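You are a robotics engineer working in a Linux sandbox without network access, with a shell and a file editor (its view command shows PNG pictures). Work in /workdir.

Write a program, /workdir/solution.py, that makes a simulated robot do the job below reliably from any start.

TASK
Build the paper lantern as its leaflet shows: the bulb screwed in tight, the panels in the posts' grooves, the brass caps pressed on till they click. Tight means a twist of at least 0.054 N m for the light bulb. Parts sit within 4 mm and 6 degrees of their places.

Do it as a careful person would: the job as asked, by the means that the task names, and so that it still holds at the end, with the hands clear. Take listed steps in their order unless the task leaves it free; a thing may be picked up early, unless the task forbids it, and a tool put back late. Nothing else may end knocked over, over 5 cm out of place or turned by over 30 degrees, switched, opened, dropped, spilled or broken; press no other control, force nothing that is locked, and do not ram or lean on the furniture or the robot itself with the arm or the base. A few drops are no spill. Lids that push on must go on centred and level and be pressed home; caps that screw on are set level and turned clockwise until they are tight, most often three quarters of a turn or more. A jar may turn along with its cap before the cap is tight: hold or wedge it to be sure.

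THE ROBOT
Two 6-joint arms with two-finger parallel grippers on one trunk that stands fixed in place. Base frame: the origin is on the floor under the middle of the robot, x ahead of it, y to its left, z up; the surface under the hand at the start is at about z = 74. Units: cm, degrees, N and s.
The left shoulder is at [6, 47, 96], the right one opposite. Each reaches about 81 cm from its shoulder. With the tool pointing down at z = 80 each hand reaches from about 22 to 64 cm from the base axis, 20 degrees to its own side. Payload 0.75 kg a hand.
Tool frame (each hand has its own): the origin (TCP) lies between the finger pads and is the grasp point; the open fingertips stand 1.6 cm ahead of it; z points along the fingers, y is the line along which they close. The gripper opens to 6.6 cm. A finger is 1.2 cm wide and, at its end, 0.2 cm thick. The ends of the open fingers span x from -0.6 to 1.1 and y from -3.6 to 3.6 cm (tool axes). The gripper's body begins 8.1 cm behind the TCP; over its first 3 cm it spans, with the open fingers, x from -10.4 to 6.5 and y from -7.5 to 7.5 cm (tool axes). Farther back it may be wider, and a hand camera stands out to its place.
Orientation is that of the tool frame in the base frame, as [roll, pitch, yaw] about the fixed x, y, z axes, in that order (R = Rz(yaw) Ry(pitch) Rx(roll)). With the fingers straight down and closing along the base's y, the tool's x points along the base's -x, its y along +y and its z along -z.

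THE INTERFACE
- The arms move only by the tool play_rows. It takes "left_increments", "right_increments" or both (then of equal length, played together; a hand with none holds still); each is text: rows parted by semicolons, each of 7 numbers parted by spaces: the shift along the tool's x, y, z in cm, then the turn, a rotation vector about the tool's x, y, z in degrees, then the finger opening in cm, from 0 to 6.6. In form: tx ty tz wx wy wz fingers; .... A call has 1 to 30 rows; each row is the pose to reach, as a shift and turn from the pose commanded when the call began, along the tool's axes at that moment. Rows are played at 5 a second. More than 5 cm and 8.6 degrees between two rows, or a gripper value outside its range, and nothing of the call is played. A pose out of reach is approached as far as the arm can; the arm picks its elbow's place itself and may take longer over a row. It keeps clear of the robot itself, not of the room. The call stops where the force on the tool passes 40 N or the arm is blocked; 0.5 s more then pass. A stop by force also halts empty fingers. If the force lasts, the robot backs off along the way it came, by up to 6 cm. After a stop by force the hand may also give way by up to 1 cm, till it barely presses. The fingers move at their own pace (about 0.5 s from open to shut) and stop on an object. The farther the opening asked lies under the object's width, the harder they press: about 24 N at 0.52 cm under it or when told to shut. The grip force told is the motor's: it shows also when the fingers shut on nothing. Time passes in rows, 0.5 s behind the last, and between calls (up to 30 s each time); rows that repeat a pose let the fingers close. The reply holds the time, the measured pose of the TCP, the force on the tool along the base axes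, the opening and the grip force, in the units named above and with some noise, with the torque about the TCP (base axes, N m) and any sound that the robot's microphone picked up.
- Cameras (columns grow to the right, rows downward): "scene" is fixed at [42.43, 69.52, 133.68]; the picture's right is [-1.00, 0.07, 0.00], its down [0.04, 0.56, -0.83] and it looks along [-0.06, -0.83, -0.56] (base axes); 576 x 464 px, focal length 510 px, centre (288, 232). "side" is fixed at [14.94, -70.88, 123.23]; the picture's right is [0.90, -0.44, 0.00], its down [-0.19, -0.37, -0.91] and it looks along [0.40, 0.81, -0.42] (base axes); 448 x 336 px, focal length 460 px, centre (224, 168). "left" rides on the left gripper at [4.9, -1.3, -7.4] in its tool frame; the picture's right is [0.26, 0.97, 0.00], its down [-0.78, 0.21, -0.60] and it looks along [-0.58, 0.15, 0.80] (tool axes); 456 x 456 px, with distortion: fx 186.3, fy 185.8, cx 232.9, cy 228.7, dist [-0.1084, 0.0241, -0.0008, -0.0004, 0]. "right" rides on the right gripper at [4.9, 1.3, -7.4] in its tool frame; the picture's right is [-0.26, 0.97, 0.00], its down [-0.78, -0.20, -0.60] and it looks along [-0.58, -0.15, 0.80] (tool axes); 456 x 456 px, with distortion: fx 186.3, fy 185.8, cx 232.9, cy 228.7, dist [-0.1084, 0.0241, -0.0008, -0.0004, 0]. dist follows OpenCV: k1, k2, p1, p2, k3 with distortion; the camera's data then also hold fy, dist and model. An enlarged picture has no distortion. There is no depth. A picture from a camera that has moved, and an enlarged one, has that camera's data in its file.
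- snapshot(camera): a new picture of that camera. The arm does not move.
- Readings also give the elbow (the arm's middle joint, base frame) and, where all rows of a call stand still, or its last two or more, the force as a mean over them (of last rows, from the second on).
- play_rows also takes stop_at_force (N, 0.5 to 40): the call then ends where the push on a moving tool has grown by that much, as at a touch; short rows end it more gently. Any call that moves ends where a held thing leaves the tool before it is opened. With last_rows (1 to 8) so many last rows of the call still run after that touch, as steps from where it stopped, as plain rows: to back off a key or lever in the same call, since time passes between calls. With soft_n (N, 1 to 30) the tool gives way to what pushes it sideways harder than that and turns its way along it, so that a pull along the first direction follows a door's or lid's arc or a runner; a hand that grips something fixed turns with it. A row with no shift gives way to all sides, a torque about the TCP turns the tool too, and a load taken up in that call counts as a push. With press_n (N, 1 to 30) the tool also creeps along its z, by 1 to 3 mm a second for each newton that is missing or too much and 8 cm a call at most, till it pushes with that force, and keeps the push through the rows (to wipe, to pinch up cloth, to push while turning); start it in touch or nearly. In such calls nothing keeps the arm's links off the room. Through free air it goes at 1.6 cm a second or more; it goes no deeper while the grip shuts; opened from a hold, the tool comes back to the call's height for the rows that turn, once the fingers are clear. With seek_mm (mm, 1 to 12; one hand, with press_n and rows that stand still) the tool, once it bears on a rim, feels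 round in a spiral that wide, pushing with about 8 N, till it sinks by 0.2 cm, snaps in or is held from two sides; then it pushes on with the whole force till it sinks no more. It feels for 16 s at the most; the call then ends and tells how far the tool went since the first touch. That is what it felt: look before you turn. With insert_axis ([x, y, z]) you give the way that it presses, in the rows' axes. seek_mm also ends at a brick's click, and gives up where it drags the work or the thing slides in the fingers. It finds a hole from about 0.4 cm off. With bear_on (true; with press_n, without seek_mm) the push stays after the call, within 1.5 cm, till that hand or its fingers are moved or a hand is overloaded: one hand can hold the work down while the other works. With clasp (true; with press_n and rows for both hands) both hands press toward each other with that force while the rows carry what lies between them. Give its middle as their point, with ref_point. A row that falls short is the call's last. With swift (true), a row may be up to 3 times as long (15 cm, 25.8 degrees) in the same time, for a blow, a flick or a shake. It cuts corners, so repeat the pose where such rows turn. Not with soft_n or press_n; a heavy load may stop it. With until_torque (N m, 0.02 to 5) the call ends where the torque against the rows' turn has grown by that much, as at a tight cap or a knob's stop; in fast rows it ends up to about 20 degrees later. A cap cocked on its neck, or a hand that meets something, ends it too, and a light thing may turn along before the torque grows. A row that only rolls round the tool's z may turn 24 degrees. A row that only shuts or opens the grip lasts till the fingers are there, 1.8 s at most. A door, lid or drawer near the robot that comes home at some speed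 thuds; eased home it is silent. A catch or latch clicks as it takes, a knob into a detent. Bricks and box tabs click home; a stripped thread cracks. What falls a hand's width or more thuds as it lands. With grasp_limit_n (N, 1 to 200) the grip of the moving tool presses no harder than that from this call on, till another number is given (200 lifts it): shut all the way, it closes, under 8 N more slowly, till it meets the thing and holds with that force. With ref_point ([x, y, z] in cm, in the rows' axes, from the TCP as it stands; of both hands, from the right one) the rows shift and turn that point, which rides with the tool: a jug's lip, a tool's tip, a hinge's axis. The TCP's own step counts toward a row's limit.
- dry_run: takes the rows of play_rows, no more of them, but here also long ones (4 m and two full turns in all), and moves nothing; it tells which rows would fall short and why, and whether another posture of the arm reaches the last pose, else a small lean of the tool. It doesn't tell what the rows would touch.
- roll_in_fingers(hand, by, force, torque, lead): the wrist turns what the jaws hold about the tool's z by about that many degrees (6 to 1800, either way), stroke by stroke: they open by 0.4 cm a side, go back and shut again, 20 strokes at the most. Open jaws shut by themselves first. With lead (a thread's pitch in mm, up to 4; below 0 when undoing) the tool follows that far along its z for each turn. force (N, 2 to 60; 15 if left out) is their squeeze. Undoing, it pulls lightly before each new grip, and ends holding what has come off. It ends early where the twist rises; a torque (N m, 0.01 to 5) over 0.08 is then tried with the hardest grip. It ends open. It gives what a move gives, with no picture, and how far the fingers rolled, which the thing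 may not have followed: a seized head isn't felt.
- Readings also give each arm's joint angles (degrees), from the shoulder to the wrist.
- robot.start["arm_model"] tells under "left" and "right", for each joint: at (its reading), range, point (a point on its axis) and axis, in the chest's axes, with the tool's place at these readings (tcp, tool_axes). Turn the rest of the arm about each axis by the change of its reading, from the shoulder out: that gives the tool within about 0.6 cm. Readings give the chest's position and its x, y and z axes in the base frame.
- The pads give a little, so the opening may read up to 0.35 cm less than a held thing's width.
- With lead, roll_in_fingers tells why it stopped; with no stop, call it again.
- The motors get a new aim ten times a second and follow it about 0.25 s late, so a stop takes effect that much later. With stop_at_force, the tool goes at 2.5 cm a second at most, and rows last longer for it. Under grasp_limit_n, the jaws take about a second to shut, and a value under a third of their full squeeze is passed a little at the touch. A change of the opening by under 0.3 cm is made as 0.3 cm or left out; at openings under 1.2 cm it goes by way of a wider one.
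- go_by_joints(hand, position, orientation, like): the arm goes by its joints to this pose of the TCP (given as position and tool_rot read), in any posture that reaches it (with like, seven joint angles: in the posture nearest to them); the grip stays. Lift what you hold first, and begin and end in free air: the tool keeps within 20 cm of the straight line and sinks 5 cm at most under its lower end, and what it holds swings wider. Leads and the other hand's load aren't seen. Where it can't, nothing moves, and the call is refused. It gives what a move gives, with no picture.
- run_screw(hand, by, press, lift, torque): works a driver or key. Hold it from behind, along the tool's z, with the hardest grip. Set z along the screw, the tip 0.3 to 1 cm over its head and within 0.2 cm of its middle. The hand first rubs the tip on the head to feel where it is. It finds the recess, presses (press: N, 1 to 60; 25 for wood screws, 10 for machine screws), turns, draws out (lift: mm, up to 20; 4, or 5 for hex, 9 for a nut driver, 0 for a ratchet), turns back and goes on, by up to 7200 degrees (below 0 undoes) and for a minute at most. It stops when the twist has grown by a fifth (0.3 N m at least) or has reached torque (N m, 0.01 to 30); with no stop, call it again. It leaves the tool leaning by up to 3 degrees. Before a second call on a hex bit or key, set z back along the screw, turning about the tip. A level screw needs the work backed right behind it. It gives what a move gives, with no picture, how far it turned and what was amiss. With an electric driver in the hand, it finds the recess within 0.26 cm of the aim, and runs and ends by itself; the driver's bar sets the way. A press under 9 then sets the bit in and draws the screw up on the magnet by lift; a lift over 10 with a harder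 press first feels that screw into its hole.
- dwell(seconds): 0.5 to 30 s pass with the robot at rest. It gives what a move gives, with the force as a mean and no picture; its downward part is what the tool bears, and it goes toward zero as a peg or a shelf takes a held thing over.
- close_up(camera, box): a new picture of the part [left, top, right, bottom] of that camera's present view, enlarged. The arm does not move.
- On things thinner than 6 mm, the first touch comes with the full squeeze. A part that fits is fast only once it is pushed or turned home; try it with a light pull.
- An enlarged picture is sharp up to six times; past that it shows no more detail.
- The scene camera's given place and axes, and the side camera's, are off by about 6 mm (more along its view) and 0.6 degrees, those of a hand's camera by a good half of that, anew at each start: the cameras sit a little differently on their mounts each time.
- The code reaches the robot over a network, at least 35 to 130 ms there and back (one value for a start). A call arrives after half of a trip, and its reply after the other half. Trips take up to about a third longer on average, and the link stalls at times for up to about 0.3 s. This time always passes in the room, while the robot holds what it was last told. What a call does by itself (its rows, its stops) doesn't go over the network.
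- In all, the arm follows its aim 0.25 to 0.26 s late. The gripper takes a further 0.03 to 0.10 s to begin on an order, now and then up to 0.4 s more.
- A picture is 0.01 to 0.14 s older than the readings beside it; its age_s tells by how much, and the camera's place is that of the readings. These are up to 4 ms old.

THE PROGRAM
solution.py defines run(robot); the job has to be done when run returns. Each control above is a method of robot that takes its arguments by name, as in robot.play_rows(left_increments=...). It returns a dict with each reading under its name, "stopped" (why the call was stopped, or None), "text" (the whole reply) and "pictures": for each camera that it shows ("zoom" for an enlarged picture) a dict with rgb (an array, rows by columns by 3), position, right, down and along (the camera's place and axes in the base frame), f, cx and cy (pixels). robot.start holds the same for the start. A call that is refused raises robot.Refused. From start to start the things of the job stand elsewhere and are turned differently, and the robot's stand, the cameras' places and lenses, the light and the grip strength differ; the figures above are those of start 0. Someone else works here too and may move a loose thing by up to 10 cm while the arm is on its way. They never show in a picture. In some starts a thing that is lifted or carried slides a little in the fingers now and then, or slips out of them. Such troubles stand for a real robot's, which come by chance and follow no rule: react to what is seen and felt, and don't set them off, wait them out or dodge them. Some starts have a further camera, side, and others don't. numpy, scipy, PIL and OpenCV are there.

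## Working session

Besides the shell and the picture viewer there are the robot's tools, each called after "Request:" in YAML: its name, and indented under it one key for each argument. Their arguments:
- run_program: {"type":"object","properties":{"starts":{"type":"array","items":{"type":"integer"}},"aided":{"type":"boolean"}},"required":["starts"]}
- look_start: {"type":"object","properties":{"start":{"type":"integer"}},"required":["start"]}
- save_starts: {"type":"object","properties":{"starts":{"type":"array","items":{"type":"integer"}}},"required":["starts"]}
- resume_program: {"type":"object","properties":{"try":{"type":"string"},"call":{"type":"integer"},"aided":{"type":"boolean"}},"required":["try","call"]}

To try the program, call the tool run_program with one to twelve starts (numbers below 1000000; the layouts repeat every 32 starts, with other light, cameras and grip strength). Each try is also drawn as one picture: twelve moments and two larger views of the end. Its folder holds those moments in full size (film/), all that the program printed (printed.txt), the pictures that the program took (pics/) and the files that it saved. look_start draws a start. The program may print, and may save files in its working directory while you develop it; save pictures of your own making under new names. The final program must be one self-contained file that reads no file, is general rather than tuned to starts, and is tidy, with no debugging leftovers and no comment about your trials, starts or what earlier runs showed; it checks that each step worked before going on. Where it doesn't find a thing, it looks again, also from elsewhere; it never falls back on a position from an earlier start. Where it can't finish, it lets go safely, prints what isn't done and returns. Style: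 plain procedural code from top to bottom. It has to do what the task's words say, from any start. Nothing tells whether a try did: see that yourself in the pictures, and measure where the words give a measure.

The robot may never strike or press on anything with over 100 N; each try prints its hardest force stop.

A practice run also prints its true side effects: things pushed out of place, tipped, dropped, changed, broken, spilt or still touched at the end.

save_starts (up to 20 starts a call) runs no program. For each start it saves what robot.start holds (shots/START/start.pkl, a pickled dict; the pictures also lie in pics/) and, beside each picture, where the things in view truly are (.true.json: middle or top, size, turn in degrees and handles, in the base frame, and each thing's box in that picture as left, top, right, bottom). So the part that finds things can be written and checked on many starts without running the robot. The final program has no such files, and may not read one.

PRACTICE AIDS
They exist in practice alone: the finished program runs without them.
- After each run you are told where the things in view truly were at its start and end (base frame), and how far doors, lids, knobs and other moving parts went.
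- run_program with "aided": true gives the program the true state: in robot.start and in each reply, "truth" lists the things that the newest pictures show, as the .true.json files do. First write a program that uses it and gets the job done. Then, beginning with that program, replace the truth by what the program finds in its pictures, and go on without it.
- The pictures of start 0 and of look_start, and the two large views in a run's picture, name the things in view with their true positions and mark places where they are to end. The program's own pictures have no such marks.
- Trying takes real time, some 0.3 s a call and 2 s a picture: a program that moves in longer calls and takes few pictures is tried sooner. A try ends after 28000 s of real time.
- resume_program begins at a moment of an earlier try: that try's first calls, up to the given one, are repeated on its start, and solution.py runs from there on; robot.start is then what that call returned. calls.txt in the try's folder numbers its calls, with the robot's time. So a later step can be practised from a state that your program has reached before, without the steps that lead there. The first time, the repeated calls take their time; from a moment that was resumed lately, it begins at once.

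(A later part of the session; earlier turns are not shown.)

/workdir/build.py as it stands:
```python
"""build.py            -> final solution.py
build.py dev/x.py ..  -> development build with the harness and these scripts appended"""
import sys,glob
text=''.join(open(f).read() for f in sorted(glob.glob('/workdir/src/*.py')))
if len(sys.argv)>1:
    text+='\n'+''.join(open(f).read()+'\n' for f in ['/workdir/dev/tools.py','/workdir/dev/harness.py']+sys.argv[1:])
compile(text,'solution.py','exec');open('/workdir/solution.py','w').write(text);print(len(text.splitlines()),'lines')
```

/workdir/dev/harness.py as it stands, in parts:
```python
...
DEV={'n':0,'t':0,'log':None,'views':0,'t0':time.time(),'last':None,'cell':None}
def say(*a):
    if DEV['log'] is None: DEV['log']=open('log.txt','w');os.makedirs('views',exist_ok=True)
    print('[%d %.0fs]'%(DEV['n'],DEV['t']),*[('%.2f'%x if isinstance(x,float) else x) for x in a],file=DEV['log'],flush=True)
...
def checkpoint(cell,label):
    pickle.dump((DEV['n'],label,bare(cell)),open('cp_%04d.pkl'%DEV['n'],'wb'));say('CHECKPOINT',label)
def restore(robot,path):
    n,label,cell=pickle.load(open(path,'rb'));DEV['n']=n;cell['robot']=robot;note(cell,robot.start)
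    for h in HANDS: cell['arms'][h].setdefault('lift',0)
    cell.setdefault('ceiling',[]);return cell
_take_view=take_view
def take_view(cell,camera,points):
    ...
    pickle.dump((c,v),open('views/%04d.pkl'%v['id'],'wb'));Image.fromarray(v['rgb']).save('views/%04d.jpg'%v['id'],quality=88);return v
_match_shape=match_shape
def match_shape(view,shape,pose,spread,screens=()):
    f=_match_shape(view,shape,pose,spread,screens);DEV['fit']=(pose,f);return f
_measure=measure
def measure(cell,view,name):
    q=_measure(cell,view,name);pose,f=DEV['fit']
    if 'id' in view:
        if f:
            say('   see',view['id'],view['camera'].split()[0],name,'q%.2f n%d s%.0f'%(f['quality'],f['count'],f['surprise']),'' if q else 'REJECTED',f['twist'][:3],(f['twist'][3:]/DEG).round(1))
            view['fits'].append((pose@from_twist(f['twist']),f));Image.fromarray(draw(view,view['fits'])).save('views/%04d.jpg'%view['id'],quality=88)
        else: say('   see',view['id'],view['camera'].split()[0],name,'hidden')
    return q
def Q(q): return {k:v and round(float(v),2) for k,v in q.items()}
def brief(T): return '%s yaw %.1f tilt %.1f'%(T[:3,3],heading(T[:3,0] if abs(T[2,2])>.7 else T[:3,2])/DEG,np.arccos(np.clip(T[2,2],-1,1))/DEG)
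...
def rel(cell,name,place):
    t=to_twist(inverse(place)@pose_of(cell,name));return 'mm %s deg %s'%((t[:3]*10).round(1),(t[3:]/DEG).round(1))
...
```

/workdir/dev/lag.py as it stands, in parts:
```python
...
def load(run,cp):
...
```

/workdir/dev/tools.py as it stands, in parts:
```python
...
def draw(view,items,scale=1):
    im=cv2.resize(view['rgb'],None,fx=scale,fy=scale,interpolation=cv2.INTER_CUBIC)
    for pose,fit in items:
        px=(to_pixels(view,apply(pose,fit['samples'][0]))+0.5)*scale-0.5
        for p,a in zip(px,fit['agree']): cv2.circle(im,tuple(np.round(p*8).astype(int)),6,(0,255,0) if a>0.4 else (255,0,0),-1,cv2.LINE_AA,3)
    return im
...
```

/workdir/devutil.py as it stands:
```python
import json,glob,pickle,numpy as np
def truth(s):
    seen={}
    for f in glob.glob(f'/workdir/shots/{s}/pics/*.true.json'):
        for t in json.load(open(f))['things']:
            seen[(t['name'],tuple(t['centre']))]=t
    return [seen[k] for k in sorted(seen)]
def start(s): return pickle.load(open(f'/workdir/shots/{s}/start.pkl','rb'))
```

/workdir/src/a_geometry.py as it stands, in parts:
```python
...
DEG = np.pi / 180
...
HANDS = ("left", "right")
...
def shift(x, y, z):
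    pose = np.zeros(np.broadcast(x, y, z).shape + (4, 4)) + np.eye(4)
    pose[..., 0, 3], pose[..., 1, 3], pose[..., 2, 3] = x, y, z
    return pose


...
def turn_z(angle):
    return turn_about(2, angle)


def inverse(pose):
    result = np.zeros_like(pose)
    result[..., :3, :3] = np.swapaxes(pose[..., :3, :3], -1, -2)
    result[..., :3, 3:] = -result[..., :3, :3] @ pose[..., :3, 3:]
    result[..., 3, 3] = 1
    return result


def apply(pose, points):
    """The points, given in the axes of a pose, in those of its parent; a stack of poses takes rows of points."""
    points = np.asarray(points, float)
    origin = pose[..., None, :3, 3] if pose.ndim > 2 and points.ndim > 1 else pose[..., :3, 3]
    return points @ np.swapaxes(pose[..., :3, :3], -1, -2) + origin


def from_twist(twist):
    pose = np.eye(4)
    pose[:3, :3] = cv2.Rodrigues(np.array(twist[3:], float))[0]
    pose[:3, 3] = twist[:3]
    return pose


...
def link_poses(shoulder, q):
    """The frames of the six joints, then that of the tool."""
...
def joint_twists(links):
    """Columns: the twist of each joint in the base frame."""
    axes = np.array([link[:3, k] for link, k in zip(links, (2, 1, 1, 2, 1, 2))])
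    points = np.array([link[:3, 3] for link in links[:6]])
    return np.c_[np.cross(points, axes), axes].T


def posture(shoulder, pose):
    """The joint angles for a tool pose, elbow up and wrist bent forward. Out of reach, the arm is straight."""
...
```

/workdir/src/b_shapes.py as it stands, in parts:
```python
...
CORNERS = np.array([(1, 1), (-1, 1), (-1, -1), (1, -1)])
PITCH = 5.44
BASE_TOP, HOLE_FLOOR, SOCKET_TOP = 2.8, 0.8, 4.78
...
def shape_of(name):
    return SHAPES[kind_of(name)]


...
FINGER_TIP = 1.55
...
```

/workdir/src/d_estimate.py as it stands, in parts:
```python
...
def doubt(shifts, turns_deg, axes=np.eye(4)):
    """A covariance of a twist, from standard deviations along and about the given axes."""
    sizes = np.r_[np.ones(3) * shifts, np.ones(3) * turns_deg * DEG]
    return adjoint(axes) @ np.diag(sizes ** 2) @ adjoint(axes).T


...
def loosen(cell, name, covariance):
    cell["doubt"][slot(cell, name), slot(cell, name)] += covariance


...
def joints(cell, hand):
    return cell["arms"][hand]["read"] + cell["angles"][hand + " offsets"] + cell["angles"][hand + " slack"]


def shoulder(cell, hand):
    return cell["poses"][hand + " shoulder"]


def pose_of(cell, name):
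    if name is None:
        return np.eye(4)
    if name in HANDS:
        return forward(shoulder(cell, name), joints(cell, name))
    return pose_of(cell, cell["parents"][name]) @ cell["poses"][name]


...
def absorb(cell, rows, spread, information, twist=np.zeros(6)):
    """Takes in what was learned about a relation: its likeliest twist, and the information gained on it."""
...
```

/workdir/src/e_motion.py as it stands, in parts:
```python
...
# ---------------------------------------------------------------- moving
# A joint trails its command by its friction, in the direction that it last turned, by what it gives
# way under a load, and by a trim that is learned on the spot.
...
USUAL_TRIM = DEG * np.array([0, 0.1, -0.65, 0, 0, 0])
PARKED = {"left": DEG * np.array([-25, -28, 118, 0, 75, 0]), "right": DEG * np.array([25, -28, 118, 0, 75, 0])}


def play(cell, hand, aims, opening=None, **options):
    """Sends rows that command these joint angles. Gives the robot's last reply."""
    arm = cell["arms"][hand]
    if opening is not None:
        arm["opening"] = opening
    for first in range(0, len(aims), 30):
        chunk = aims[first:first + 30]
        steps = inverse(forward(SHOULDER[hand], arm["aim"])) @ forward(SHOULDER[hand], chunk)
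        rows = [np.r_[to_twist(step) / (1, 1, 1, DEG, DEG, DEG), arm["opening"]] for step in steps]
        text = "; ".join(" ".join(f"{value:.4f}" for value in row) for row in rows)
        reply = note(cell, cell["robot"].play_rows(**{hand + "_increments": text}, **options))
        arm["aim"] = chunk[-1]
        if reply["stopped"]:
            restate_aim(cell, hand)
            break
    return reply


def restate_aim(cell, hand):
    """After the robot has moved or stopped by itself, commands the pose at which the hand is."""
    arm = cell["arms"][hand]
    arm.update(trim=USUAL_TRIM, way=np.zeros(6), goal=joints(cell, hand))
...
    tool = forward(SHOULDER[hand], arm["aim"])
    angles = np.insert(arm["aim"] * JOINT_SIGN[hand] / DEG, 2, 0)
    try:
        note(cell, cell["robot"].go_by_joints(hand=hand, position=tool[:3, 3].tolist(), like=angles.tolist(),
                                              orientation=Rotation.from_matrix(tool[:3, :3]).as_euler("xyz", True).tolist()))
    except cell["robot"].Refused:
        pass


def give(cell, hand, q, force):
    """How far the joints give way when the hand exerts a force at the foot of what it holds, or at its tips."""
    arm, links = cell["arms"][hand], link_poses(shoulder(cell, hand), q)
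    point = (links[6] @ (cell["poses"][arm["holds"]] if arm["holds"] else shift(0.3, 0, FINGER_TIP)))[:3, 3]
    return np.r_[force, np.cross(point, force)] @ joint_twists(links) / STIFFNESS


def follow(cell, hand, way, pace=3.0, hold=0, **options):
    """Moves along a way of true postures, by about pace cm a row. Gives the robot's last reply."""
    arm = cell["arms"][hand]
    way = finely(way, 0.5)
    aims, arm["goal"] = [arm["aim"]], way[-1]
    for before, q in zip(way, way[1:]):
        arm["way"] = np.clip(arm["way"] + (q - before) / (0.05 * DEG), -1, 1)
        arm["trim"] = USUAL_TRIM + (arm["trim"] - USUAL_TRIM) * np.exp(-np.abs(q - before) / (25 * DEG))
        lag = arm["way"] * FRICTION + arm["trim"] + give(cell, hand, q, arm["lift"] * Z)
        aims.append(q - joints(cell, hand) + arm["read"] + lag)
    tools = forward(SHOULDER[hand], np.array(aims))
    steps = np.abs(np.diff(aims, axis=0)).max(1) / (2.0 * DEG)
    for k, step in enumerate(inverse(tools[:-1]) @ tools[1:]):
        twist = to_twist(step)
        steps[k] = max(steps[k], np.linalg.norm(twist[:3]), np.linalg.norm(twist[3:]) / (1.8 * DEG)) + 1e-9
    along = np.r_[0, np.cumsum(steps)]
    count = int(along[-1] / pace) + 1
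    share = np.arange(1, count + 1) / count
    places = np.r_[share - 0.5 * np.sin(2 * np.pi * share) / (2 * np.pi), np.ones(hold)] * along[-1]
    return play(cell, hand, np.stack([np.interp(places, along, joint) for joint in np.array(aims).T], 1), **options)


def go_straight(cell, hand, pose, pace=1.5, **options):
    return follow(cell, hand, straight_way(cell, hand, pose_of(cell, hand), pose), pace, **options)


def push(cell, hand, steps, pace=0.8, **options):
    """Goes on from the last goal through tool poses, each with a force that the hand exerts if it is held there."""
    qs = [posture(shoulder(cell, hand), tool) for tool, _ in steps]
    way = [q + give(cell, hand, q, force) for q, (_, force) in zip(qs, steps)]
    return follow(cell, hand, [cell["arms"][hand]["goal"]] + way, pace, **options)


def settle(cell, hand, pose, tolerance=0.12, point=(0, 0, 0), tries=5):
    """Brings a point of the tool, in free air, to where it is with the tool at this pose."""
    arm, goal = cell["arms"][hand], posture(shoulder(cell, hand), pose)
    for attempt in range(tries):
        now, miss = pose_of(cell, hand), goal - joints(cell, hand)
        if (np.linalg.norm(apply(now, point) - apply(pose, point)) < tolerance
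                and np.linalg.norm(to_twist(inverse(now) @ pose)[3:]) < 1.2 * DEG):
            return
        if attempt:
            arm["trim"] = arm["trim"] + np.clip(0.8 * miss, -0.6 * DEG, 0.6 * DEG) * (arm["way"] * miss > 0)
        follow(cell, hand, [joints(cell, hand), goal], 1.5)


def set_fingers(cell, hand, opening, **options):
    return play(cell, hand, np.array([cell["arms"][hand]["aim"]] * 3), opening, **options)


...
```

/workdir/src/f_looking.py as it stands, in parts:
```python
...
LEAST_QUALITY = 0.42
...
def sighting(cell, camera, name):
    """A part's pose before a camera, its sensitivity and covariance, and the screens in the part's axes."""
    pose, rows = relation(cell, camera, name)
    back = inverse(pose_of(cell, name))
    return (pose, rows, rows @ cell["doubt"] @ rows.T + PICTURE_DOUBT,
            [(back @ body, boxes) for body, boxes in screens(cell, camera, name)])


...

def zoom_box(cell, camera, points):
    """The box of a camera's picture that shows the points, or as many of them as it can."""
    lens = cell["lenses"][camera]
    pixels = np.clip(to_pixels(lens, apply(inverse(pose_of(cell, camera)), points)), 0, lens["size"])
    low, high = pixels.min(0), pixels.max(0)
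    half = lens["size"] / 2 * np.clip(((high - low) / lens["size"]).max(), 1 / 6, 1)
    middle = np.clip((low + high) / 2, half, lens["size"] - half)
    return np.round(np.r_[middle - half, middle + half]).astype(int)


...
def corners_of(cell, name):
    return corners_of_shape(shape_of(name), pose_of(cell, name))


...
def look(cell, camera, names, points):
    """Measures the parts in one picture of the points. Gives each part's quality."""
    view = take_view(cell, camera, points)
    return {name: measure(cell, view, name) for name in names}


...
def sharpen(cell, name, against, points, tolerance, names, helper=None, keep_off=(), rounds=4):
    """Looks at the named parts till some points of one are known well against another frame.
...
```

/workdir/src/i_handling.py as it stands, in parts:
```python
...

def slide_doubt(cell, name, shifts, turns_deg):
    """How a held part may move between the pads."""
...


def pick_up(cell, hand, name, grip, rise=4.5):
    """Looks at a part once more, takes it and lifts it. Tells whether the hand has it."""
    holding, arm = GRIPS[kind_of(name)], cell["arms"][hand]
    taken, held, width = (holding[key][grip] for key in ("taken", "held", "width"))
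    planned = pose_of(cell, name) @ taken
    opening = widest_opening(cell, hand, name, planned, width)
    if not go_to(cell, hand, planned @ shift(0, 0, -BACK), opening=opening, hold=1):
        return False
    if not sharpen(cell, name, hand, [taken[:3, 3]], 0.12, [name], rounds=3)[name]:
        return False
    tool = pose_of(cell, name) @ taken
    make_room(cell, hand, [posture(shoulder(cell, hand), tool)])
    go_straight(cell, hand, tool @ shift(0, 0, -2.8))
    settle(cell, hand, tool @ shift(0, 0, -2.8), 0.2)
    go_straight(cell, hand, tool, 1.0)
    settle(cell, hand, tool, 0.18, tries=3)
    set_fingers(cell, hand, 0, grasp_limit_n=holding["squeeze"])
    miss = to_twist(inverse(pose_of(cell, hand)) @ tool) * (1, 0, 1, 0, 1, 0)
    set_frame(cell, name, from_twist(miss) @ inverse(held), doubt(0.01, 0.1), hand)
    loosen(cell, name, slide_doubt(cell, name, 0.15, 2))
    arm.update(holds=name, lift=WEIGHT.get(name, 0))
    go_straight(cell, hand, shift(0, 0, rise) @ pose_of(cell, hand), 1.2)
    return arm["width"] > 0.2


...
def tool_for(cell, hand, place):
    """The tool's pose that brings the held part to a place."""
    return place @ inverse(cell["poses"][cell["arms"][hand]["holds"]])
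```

```bash
cd /workdir
python3 - <<'E'
p='src/e_motion.py';s=open(p).read()
old=s[s.index('# A joint trails'):s.index('PARKED =')]
new='''# A joint trails its command: by its friction, in the direction that it last turned, and by what it
# sags. Both grow with the lever of the hand's weight. What is left over is learned on the spot as a trim.

FRICTION = DEG * np.array([[0.11, 0.03, 0.2, 0.17, 0.22, 0.12], [0, 0.016, 0.0075, 0, 0, 0]])
SAG = DEG * np.array([[0, 0.18, 0, 0, 0, 0], [0, 0.027, 0.013, 0.06, 0.03, 0]])
STIFFNESS = np.array([43, 265, 227, 10.4, 37, 10.4]) * 100
'''
s=s.replace(old,new)
s=s.replace('''    arm.update(trim=USUAL_TRIM, way=np.zeros(6), goal=joints(cell, hand))
    arm["aim"] = arm["read"] + arm["trim"] + give(cell, hand, joints(cell, hand), arm["lift"] * Z)
''','''    arm.update(trim=np.zeros(6), way=np.zeros(6), goal=joints(cell, hand))
    arm["aim"] = aim_for(cell, hand, arm["goal"])
''')
old=s[s.index('def give(cell'):s.index('def follow(cell')]
s=s.replace(old,'')
s=s.replace('def play(cell','''def torques(links, point, force):
    return np.r_[force, np.cross(point, force)] @ joint_twists(links)


def give(cell, hand, links, force):
    """How far the joints give way when the hand exerts a force at the foot of what it holds, or at its tips."""
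    held = cell["arms"][hand]["holds"]
    return torques(links, (links[6] @ (cell["poses"][held] if held else shift(0.3, 0, FINGER_TIP)))[:3, 3], force) / STIFFNESS


def aim_for(cell, hand, q):
    """The command that brings an arm to a true posture."""
    arm, links = cell["arms"][hand], link_poses(shoulder(cell, hand), q)
    levers = torques(links, apply(links[6], (0, 0, -12)), Z)
    lag = arm["way"] * (FRICTION[0] + FRICTION[1] * np.abs(levers)) + SAG[0] + SAG[1] * levers
    return q - joints(cell, hand) + arm["read"] + lag + arm["trim"] + give(cell, hand, links, arm["lift"] * Z)


def play(cell''',1)
s=s.replace('''        arm["trim"] = USUAL_TRIM + (arm["trim"] - USUAL_TRIM) * np.exp(-np.abs(q - before) / (25 * DEG))
        lag = arm["way"] * FRICTION + arm["trim"] + give(cell, hand, q, arm["lift"] * Z)
        aims.append(q - joints(cell, hand) + arm["read"] + lag)''','''        arm["trim"] = arm["trim"] * np.exp(-np.abs(q - before).max() / (30 * DEG))
        aims.append(aim_for(cell, hand, q))''')
s=s.replace("way = [q + give(cell, hand, q, force) for","way = [q + give(cell, hand, link_poses(shoulder(cell, hand), q), force) for")
old=s[s.index('def settle(cell'):s.index('def set_fingers')]
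new='''def settle(cell, hand, pose, tolerance=0.2, point=(0, 0, 0), tries=4):
    """Brings a point of the tool, in free air, to where it is with the tool at this pose."""
    arm, goal = cell["arms"][hand], posture(shoulder(cell, hand), pose)
    go_straight(cell, hand, pose, 1.2)
    for _ in range(tries):
        if np.linalg.norm(apply(pose_of(cell, hand), point) - apply(pose, point)) < tolerance:
            break
        miss = goal - joints(cell, hand)
        arm["trim"] = arm["trim"] + np.clip(0.5 * miss, -0.5 * DEG, 0.5 * DEG)
        follow(cell, hand, [joints(cell, hand), goal], 1.5)


'''
s=s.replace(old,new)
open(p,'w').write(s)
p='src/i_handling.py';s=open(p).read()
s=s.replace('''    go_straight(cell, hand, tool @ shift(0, 0, -2.8))
    settle(cell, hand, tool @ shift(0, 0, -2.8), 0.2)
    go_straight(cell, hand, tool, 1.0)
    settle(cell, hand, tool, 0.18, tries=3)
''','''    settle(cell, hand, tool @ shift(0, 0, -2.8), 0.25)
    settle(cell, hand, tool, 0.2, tries=2)
''')
open(p,'w').write(s)
p='src/f_looking.py';s=open(p).read()
old=s[s.index('def measure(cell'):s.index('def zoom_box')]
new='''def measure(cell, view, name, leeway=None):
    """Improves all estimates by a part's edges in a picture. Gives the match's quality, None if it is hidden.

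    Where the match is poor, the part may have moved within the leeway (a covariance).
    """
    pose, rows, spread, hiding = sighting(cell, view["camera"], name)
    fit = match_shape(view, shape_of(name), pose, spread, hiding)
    if fit is None:
        return None
    if fit["quality"] < 0.55 and leeway is not None:
        wider = match_shape(view, shape_of(name), pose, spread + leeway, hiding)
        if wider and wider["count"] > 60 and wider["quality"] > max(0.5, fit["quality"] + 0.15):
            loosen(cell, name, leeway)
            fit, spread = wider, spread + leeway
    if fit["quality"] < LEAST_QUALITY or fit["surprise"] > 35:
        return 0.0
    absorb(cell, rows, spread, fit["information"], fit["twist"])
    return fit["quality"]


def slide_doubt(cell, name, shifts, turns_deg):
    """How a held part may move between the pads."""
    return doubt((shifts, 0.03, shifts), (1.2, turns_deg, 1.2), inverse(cell["poses"][name]))


def leeway_of(cell, name):
    """How a part may have moved unnoticed."""
    if cell["parents"][name] in HANDS:
        return slide_doubt(cell, name, 0.7, 8)
    if cell["parents"][name] is None:
        return doubt((0.7, 0.7, 0.02), (0.1, 0.1, 7), inverse(pose_of(cell, name)) @ shift(*corners_of(cell, name).mean(0)))
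    return doubt(0.1, 2)


'''
s=s.replace(old,new).replace("{name: measure(cell, view, name) for name in names}","{name: measure(cell, view, name, leeway_of(cell, name)) for name in names}")
open(p,'w').write(s)
p='src/i_handling.py';s=open(p).read()
old=s[s.index('def slide_doubt'):s.index('def pick_up')]
s=s.replace(old,'');open(p,'w').write(s)
p='dev/harness.py';s=open(p).read()
old=s[s.index('_match_shape=match_shape'):s.index('def Q(q)')]
new='''_match_shape=match_shape
def match_shape(view,shape,pose,spread,screens=()):
    f=_match_shape(view,shape,pose,spread,screens);DEV.setdefault('fits',[]).append((pose,f));return f
_measure=measure
def measure(cell,view,name,leeway=None):
    DEV['fits']=[];q=_measure(cell,view,name,leeway);F=DEV['fits'];wide=bool(q and len(F)>1 and F[1][1] and F[1][1]['quality']==q);pose,f=F[int(wide)]
    if 'id' in view:
        if f:
            say('   see',view['id'],view['camera'].split()[0],name,'q%.2f n%d s%.0f'%(f['quality'],f['count'],f['surprise']),('WIDER' if wide else '') if q else 'REJECTED',f['twist'][:3],(f['twist'][3:]/DEG).round(1))
            view['fits'].append((pose@from_twist(f['twist']),f));Image.fromarray(draw(view,view['fits'])).save('views/%04d.jpg'%view['id'],quality=88)
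        else: say('   see',view['id'],view['camera'].split()[0],name,'hidden')
    return q
'''
s=s.replace(old,new).replace("for h in HANDS: cell['arms'][h].setdefault('lift',0)","for h in HANDS:\n        a=cell['arms'][h];a.setdefault('lift',0)\n        if 'goal' not in a: a['goal']=joints(cell,h);a['trim']=np.zeros(6)")
open(p,'w').write(s)
E
sed -i 's#||/REJECTED/#||/REJECTED|WIDER/#' lg
cat > dev/e3.py <<'E'
def hole(cell,k): return pose_of(cell,'base')@shift(*PITCH*CORNERS[k],HOLE_FLOOR)@turn_z(np.pi+k*np.pi/2)
def tilted(place,corner,inset,height,tilt):
    v=np.r_[0.8*corner,0];ax=np.r_[-corner[1],corner[0],0]/2**.5
    return place@shift(*(v*(1-inset/.8)+height*Z))@from_twist(np.r_[0,0,0,ax*tilt])@shift(*-v)
@guarded
def run(robot):
    cell=restore(robot,'/workdir/runs/011_start0/cp_0085.pkl');h='left';name='post 3';arm=cell['arms'][h];rng=np.random.default_rng(0)
    for trial in range(12):
        corner=CORNERS[trial%4];tilt=(8,8,5)[trial//4]*DEG;F=((1.5,2.5),(0.8,1.5),(1.2,2.0))[trial//4]
        H=hole(cell,2);go_straight(cell,h,tool_for(cell,h,tilted(H,corner,.3,3,tilt)),hold=1)
        loosen(cell,name,slide_doubt(cell,name,.2,3));loosen(cell,'base',doubt((.15,.15,0),(0,0,1)))
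        sharpen(cell,name,'base',[(0,0,0)],.05,['base',name]);H=hole(cell,2);d=H[:3,:2]@corner/2**.5
        T=tool_for(cell,h,tilted(H,corner,.3,2.5,tilt));settle(cell,h,T,.2,cell['poses'][name][:3,3],3)
        say('trial',trial,corner,F,'base',pose_of(cell,'base')[:2,3],'settled',rel(cell,name,tilted(H,corner,.3,2.5,tilt)))
        depth=lambda:2-(inverse(H)@pose_of(cell,name))[2,3]
        push(cell,h,[(tool_for(cell,h,tilted(H,corner,.3,1.85,tilt)),-F[1]*Z)]);a=rel(cell,name,H)[:22]
        push(cell,h,[(tool_for(cell,h,tilted(H,corner,0,1.6,tilt)),F[0]*d-F[1]*Z)]);b=rel(cell,name,H)[:22]
        push(cell,h,[(tool_for(cell,h,shift(0,0,1.5)@H),F[0]*d/2-F[1]*Z)]);say('  touch',a,'corner',b,'upright',rel(cell,name,H))
        if depth()>.35:
            push(cell,h,[(tool_for(cell,h,H),-F[1]*Z)]);say('  HOME',rel(cell,name,H),arm['force'])
        push(cell,h,[(tool_for(cell,h,shift(0,0,3)@H),0*Z)])
    checkpoint(cell,'out')
E
python3 build.py dev/e3.py
```

```text
1669 lines
```

Request:
resume_program:
  try: "011_start0"
  call: 85

```text
start 0: the program ran to its end; ended at 349 s after 109 calls; force stops 0; side effects: lantern post is still touched; picture: runs/014_start0/film.png
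truly, at the start (base frame, cm): lantern base middle [49.4, 0.5, 76.4], turned 94.0 degrees; lantern post middle [35.5, 23.3, 82.8], turned -90.0 degrees; lantern post middle [35.5, 18.1, 82.8], turned 90.0 degrees; lantern post middle [35.5, 12.9, 82.8], turned 0.0 degrees; lantern post middle [35.5, 7.7, 82.8], turned -90.0 degrees; paper panel middle [47.3, 20.0, 81.1], turned -90.0 degrees; paper panel middle [51.7, 20.0, 81.1], turned -90.0 degrees; paper panel middle [55.3, 20.0, 81.1], turned -90.0 degrees; paper panel middle [59.7, 20.0, 81.1], turned -90.0 degrees; lantern top frame middle [54.3, -17.5, 76.3], turned -88.0 degrees; light bulb middle [41.3, -21.4, 75.5], turned 72.0 degrees; brass post cap middle [32.6, 1.3, 74.8], turned -7.0 degrees; brass post cap middle [42.9, 22.5, 74.8], turned 21.0 degrees; brass post cap middle [29.8, -8.8, 74.8], turned 36.0 degrees; brass post cap middle [62.2, -6.9, 74.8], turned -163.0 degrees; yellow valve middle [36.6, -29.3, 78.2], turned -90.0 degrees
truly, at the end (base frame, cm): lantern base middle [45.5, 6.5, 76.4], turned 88.0 degrees; lantern post middle [35.5, 23.3, 82.8], turned -90.0 degrees; lantern post middle [51.0, 1.0, 86.5], turned 90.0 degrees; lantern post middle [35.5, 12.9, 82.8], turned 0.0 degrees; lantern post middle [35.5, 7.7, 82.8], turned -90.0 degrees; paper panel middle [47.3, 20.0, 81.1], turned -90.0 degrees; paper panel middle [51.7, 20.0, 81.1], turned -90.0 degrees; paper panel middle [55.3, 20.0, 81.1], turned -90.0 degrees; paper panel middle [59.7, 20.0, 81.1], turned -90.0 degrees; lantern top frame middle [54.3, -17.5, 76.3], turned -88.0 degrees; light bulb middle [41.3, -21.4, 75.5], turned 72.0 degrees; brass post cap middle [32.6, 1.3, 74.8], turned -7.0 degrees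; brass post cap middle [42.9, 22.5, 74.8], turned 21.0 degrees; brass post cap middle [29.8, -8.8, 74.8], turned 36.0 degrees; brass post cap middle [62.2, -6.9, 74.8], turned -163.0 degrees; tube shield middle [36.6, -34.8, 78.3], turned 90.0 degrees
```

```bash
cd /workdir && ./lg 014
```

```text
== /workdir/runs/014_start0/log.txt
[87 204s] 
[90 206s] trial 0 [1 1] (1.5, 2.5) base [45.57  6.46] settled mm [-0.   0.2  0.6] deg [-0.1  0.   0.6]
[93 212s]   touch mm [-4.7 -0.3 20. ] de corner mm [-1.3  1.9 19.4] de upright mm [0.6 5.4 8.8] deg [1.3 0.5 1. ]
[94 214s]   HOME mm [-0.7  3.2  0.4] deg [0.8 0.3 0.4] [-3.4  2.7  7.8]
[99 220s] trial 1 [-1  1] (1.5, 2.5) base [45.49  6.56] settled mm [ 0.1  0.8 -0.6] deg [ 0.  -0.   0.3]
[102 224s]   touch mm [ 0.8  2.7 13.5] de corner mm [-0.9  4.2 12.8] de upright mm [-2.6  8.1  9.4] deg [1.6 0.8 0.6]
[103 226s]   HOME mm [-0.1  3.5 -0.5] deg [0.7 0.6 0.5] [-1.8  1.7  7.7]
[111 236s] trial 2 [-1 -1] (1.5, 2.5) base [45.43  6.64] settled mm [ 0.9 -1.6 -5.8] deg [-0.3 -0.4 -0.2]
[114 244s]   touch mm [ 3.9  1.4 20.4] de corner mm [ 2.4 -2.6 19.3] de upright mm [ 0.4 -3.7 18.5] deg [0.  0.9 0.5]
[119 249s] trial 3 [ 1 -1] (1.5, 2.5) base [45.42  6.64] settled mm [ 0.1 -0.4  0.6] deg [ 0.3  0.  -0.1]
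[122 254s]   touch mm [-3.7  4.6 20.4] de corner mm [ 2.6 -4.5 17.6] de upright mm [ 2.3 -4.5 17.4] deg [0.2 0.8 1.1]
[127 260s] trial 4 [1 1] (0.8, 1.5) base [45.42  6.64] settled mm [ 0.3 -0.3  0.5] deg [ 0.1 -0.  -0.2]
[130 266s]   touch mm [-2.5 -1.4 20.1] de corner mm [-0.6  1.2 15.9] de upright mm [ 0.2  3.2 10.3] deg [0.8 0.5 0.6]
[131 267s]   HOME mm [-0.4  1.7  1. ] deg [ 0.4  0.1 -0. ] [-1.1  0.9  6.8]
[136 273s] trial 5 [-1  1] (0.8, 1.5) base [45.42  6.64] settled mm [-0.8 -0.1 -0.2] deg [ 0.  -0.  -0.1]
[139 278s]   touch mm [ 0.7  0.6 18.4] de corner mm [ 0.3  1.9 14.6] de upright mm [-1.3  3.7 10.7] deg [0.9 0.6 0.3]
[140 279s]   HOME mm [-0.3  1.4  0.9] deg [0.3 0.2 0.2] [-5.4  7.9  8.4]
[146 286s] trial 6 [-1 -1] (0.8, 1.5) base [45.42  6.65] settled mm [-0.8 -0.  -1.6] deg [ 0.2  0.  -0.1]
[149 293s]   touch mm [ 0.7  4.5 21. ] de corner mm [-1.2  0.5 19.9] de upright mm [-0.5 -3.  17.6] deg [0.  0.9 0.8]
[155 299s] trial 7 [ 1 -1] (0.8, 1.5) base [45.41  6.65] settled mm [ 1.6  0.2 -1.1] deg [ 0.  -0.4  0.2]
[158 304s]   touch mm [-3.8  4.9 21. ] de corner mm [-2.9  1.4 20.3] de upright mm [-0.3 -2.9 19.4] deg [-0.3  0.3  0.4]
[163 309s] trial 8 [1 1] (1.2, 2.0) base [45.41  6.64] settled mm [ 0.2  0.2 -0.8] deg [-0.1  0.1 -0.1]
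[166 314s]   touch mm [-0.6 -0.1 12.7] de corner mm [ 0.1  3.2 12.2] de upright mm [0.5 4.1 8.1] deg [1.1 0.4 0.9]
[167 316s]   HOME mm [-0.7  1.7  0.3] deg [0.5 0.3 0.2] [-1.9  0.8  6.5]
[172 321s] trial 9 [-1  1] (1.2, 2.0) base [45.41  6.65] settled mm [ 0.4 -0.9 -0.6] deg [-0.2 -0.2 -0. ]
[175 325s]   touch mm [ 2.5 -2.  20.4] de corner mm [-2.3  4.6 12.5] de upright mm [-1.7  5.8  9. ] deg [1.2 0.5 0.3]
[176 326s]   HOME mm [-0.6  2.5  0.8] deg [0.5 0.2 0. ] [-2.4  2.   8.2]
[181 332s] trial 10 [-1 -1] (1.2, 2.0) base [45.41  6.66] settled mm [-0.2  1.  -1.5] deg [-0.  -0.  -0.1]
[184 337s]   touch mm [ 2.7  4.4 20.7] de corner mm [ 1.  -3.  19.5] de upright mm [ 1.4 -3.9 19. ] deg [0.  0.5 0.5]
[190 343s] trial 11 [ 1 -1] (1.2, 2.0) base [45.41  6.65] settled mm [-1.   0.2 -1.1] deg [ 0.   0.2 -0.3]
[193 347s]   touch mm [-4.1  4.1 20.7] de corner mm [-1.5 -1.5 19.6] de upright mm [-0.7 -3.1 19.9] deg [-0.3  0.7  0.4]
[194 349s] CHECKPOINT out
[194 349s] END real 256s cpu 7s
```

```bash
cd /workdir && ./lg 014 see | grep -E "trial|see.*post" | cut -c1-100 | head -44
```

```text
[87 204s]    see 87 scene post 3 q0.70 n260 s0  [0.02 0.01 0.02] [ 0.3 -0.2 -0.1]
[88 204s]    see 88 left post 3 q0.79 n222 s2  [-0.04  0.01 -0.01] [-0.   0.2 -0.1]
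[90 206s] trial 0 [1 1] (1.5, 2.5) base [45.57  6.46] settled mm [-0.   0.2  0.6] deg [-0.1  0.   0.
[97 218s]    see 97 scene post 3 q0.73 n214 s3  [-0.19 -0.33 -0.11] [-1.9  1.1  1.7]
[98 218s]    see 98 left post 3 q0.73 n220 s18  [ 0.18 -0.01  0.02] [ 0.1 -0.9 -0.8]
[99 220s] trial 1 [-1  1] (1.5, 2.5) base [45.49  6.56] settled mm [ 0.1  0.8 -0.6] deg [ 0.  -0.   
[106 231s]    see 106 scene post 3 q0.62 n278 s1  [ 0.07 -0.3   0.2 ] [-2.  -0.5 -0.1]
[107 231s]    see 107 left post 3 q0.75 n218 s7  [-0.11  0.    0.  ] [-0.1  0.6  0. ]
[111 236s] trial 2 [-1 -1] (1.5, 2.5) base [45.43  6.64] settled mm [ 0.9 -1.6 -5.8] deg [-0.3 -0.4 
[117 247s]    see 117 scene post 3 q0.70 n274 s7  [0.15 0.89 0.14] [ 6.1 -1.  -1.7]
[118 247s]    see 118 left post 3 q0.78 n230 s6  [-0.04  0.06  0.05] [-0.4  0.2  0.1]
[119 249s] trial 3 [ 1 -1] (1.5, 2.5) base [45.42  6.64] settled mm [ 0.1 -0.4  0.6] deg [ 0.3  0.  
[125 258s]    see 125 scene post 3 q0.73 n271 s2  [-0.14  0.31  0.02] [ 2.8  0.8 -0.5]
[126 258s]    see 126 left post 3 q0.77 n241 s2  [-0.01  0.03  0.02] [-0.1  0.1 -0.1]
[127 260s] trial 4 [1 1] (0.8, 1.5) base [45.42  6.64] settled mm [ 0.3 -0.3  0.5] deg [ 0.1 -0.  -0
[134 271s]    see 134 scene post 3 q0.78 n233 s2  [ 0.04 -0.23 -0.04] [-0.9 -0.3  1.8]
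[135 271s]    see 135 left post 3 q0.75 n235 s4  [-0.02  0.03  0.03] [-0.   0.3 -0.5]
[136 273s] trial 5 [-1  1] (0.8, 1.5) base [45.42  6.64] settled mm [-0.8 -0.1 -0.2] deg [ 0.  -0.  
[143 284s]    see 143 scene post 3 q0.66 n295 s0  [ 0.07 -0.14 -0.01] [-1.1 -0.4 -0.1]
[144 284s]    see 144 left post 3 q0.77 n229 s6  [-0.08  0.02  0.03] [-0.1  0.4  0. ]
[146 286s] trial 6 [-1 -1] (0.8, 1.5) base [45.42  6.65] settled mm [-0.8 -0.  -1.6] deg [ 0.2  0.  
[152 296s]    see 152 scene post 3 q0.64 n277 s1  [0.08 0.2  0.01] [ 1.6 -0.5 -1.3]
[153 296s]    see 153 left post 3 q0.79 n232 s2  [-0.01  0.01 -0.03] [ 0.   0.1 -0.1]
[155 299s] trial 7 [ 1 -1] (0.8, 1.5) base [45.41  6.65] settled mm [ 1.6  0.2 -1.1] deg [ 0.  -0.4 
[161 307s]    see 161 scene post 3 q0.68 n287 s3  [-0.01  0.68  0.05] [4.6 0.  0.9]
[162 307s]    see 162 left post 3 q0.81 n252 s1  [-0.01  0.02 -0.02] [ 0.  -0.1  0. ]
[163 309s] trial 8 [1 1] (1.2, 2.0) base [45.41  6.64] settled mm [ 0.2  0.2 -0.8] deg [-0.1  0.1 -0
[170 319s]    see 170 scene post 3 q0.72 n236 s0  [ 0.09 -0.16 -0.  ] [-0.5 -0.5 -0.2]
[171 319s]    see 171 left post 3 q0.77 n246 s3  [-0.04  0.02  0.01] [-0.   0.3 -0.3]
[172 321s] trial 9 [-1  1] (1.2, 2.0) base [45.41  6.65] settled mm [ 0.4 -0.9 -0.6] deg [-0.2 -0.2 
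[179 331s]    see 179 scene post 3 q0.66 n304 s0  [ 0.04 -0.23  0.02] [-1.5 -0.3  0.2]
[180 331s]    see 180 left post 3 q0.77 n239 s3  [-0.04  0.03  0.01] [-0.1  0.3 -0.1]
[181 332s] trial 10 [-1 -1] (1.2, 2.0) base [45.41  6.66] settled mm [-0.2  1.  -1.5] deg [-0.  -0. 
[187 340s]    see 187 scene post 3 q0.67 n302 s6  [-0.    0.85  0.12] [ 6.  -0.1 -1.6]
[188 340s]    see 188 left post 3 q0.68 n260 s2  [ 0.01  0.04 -0.01] [ 0.   0.1 -0.2]
[190 343s] trial 11 [ 1 -1] (1.2, 2.0) base [45.41  6.65] settled mm [-1.   0.2 -1.1] deg [ 0.   0.2
```

```bash
cd /workdir && ls && wc -l src/*.py dev/*.py
```

```text
__pycache__
build.py
dev
devutil.py
lg
mont.py
pics
runs
shots
solution.py
src
start0
   169 src/a_geometry.py
   147 src/b_shapes.py
   231 src/c_edges.py
   166 src/d_estimate.py
   240 src/e_motion.py
   189 src/f_looking.py
   224 src/g_finding.py
   102 src/h_grips.py
    58 src/i_handling.py
   148 dev/a_geometry_old.py
   225 dev/c_edges_old.py
    50 dev/dims.py
    53 dev/e1.py
    37 dev/e2.py
    22 dev/e3.py
    20 dev/e4.py
    63 dev/harness.py
    75 dev/kin0.py
    22 dev/lag.py
     5 dev/lib.py
    64 dev/shapes0.py
    10 dev/t1.py
    13 dev/t2.py
    14 dev/t3.py
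    32 dev/t4.py
    46 dev/t5.py
    16 dev/t6.py
    19 dev/t7.py
    17 dev/t_detect.py
    14 dev/t_plan.py
    54 dev/tools.py
    27 dev/v0.py
  2572 total
```

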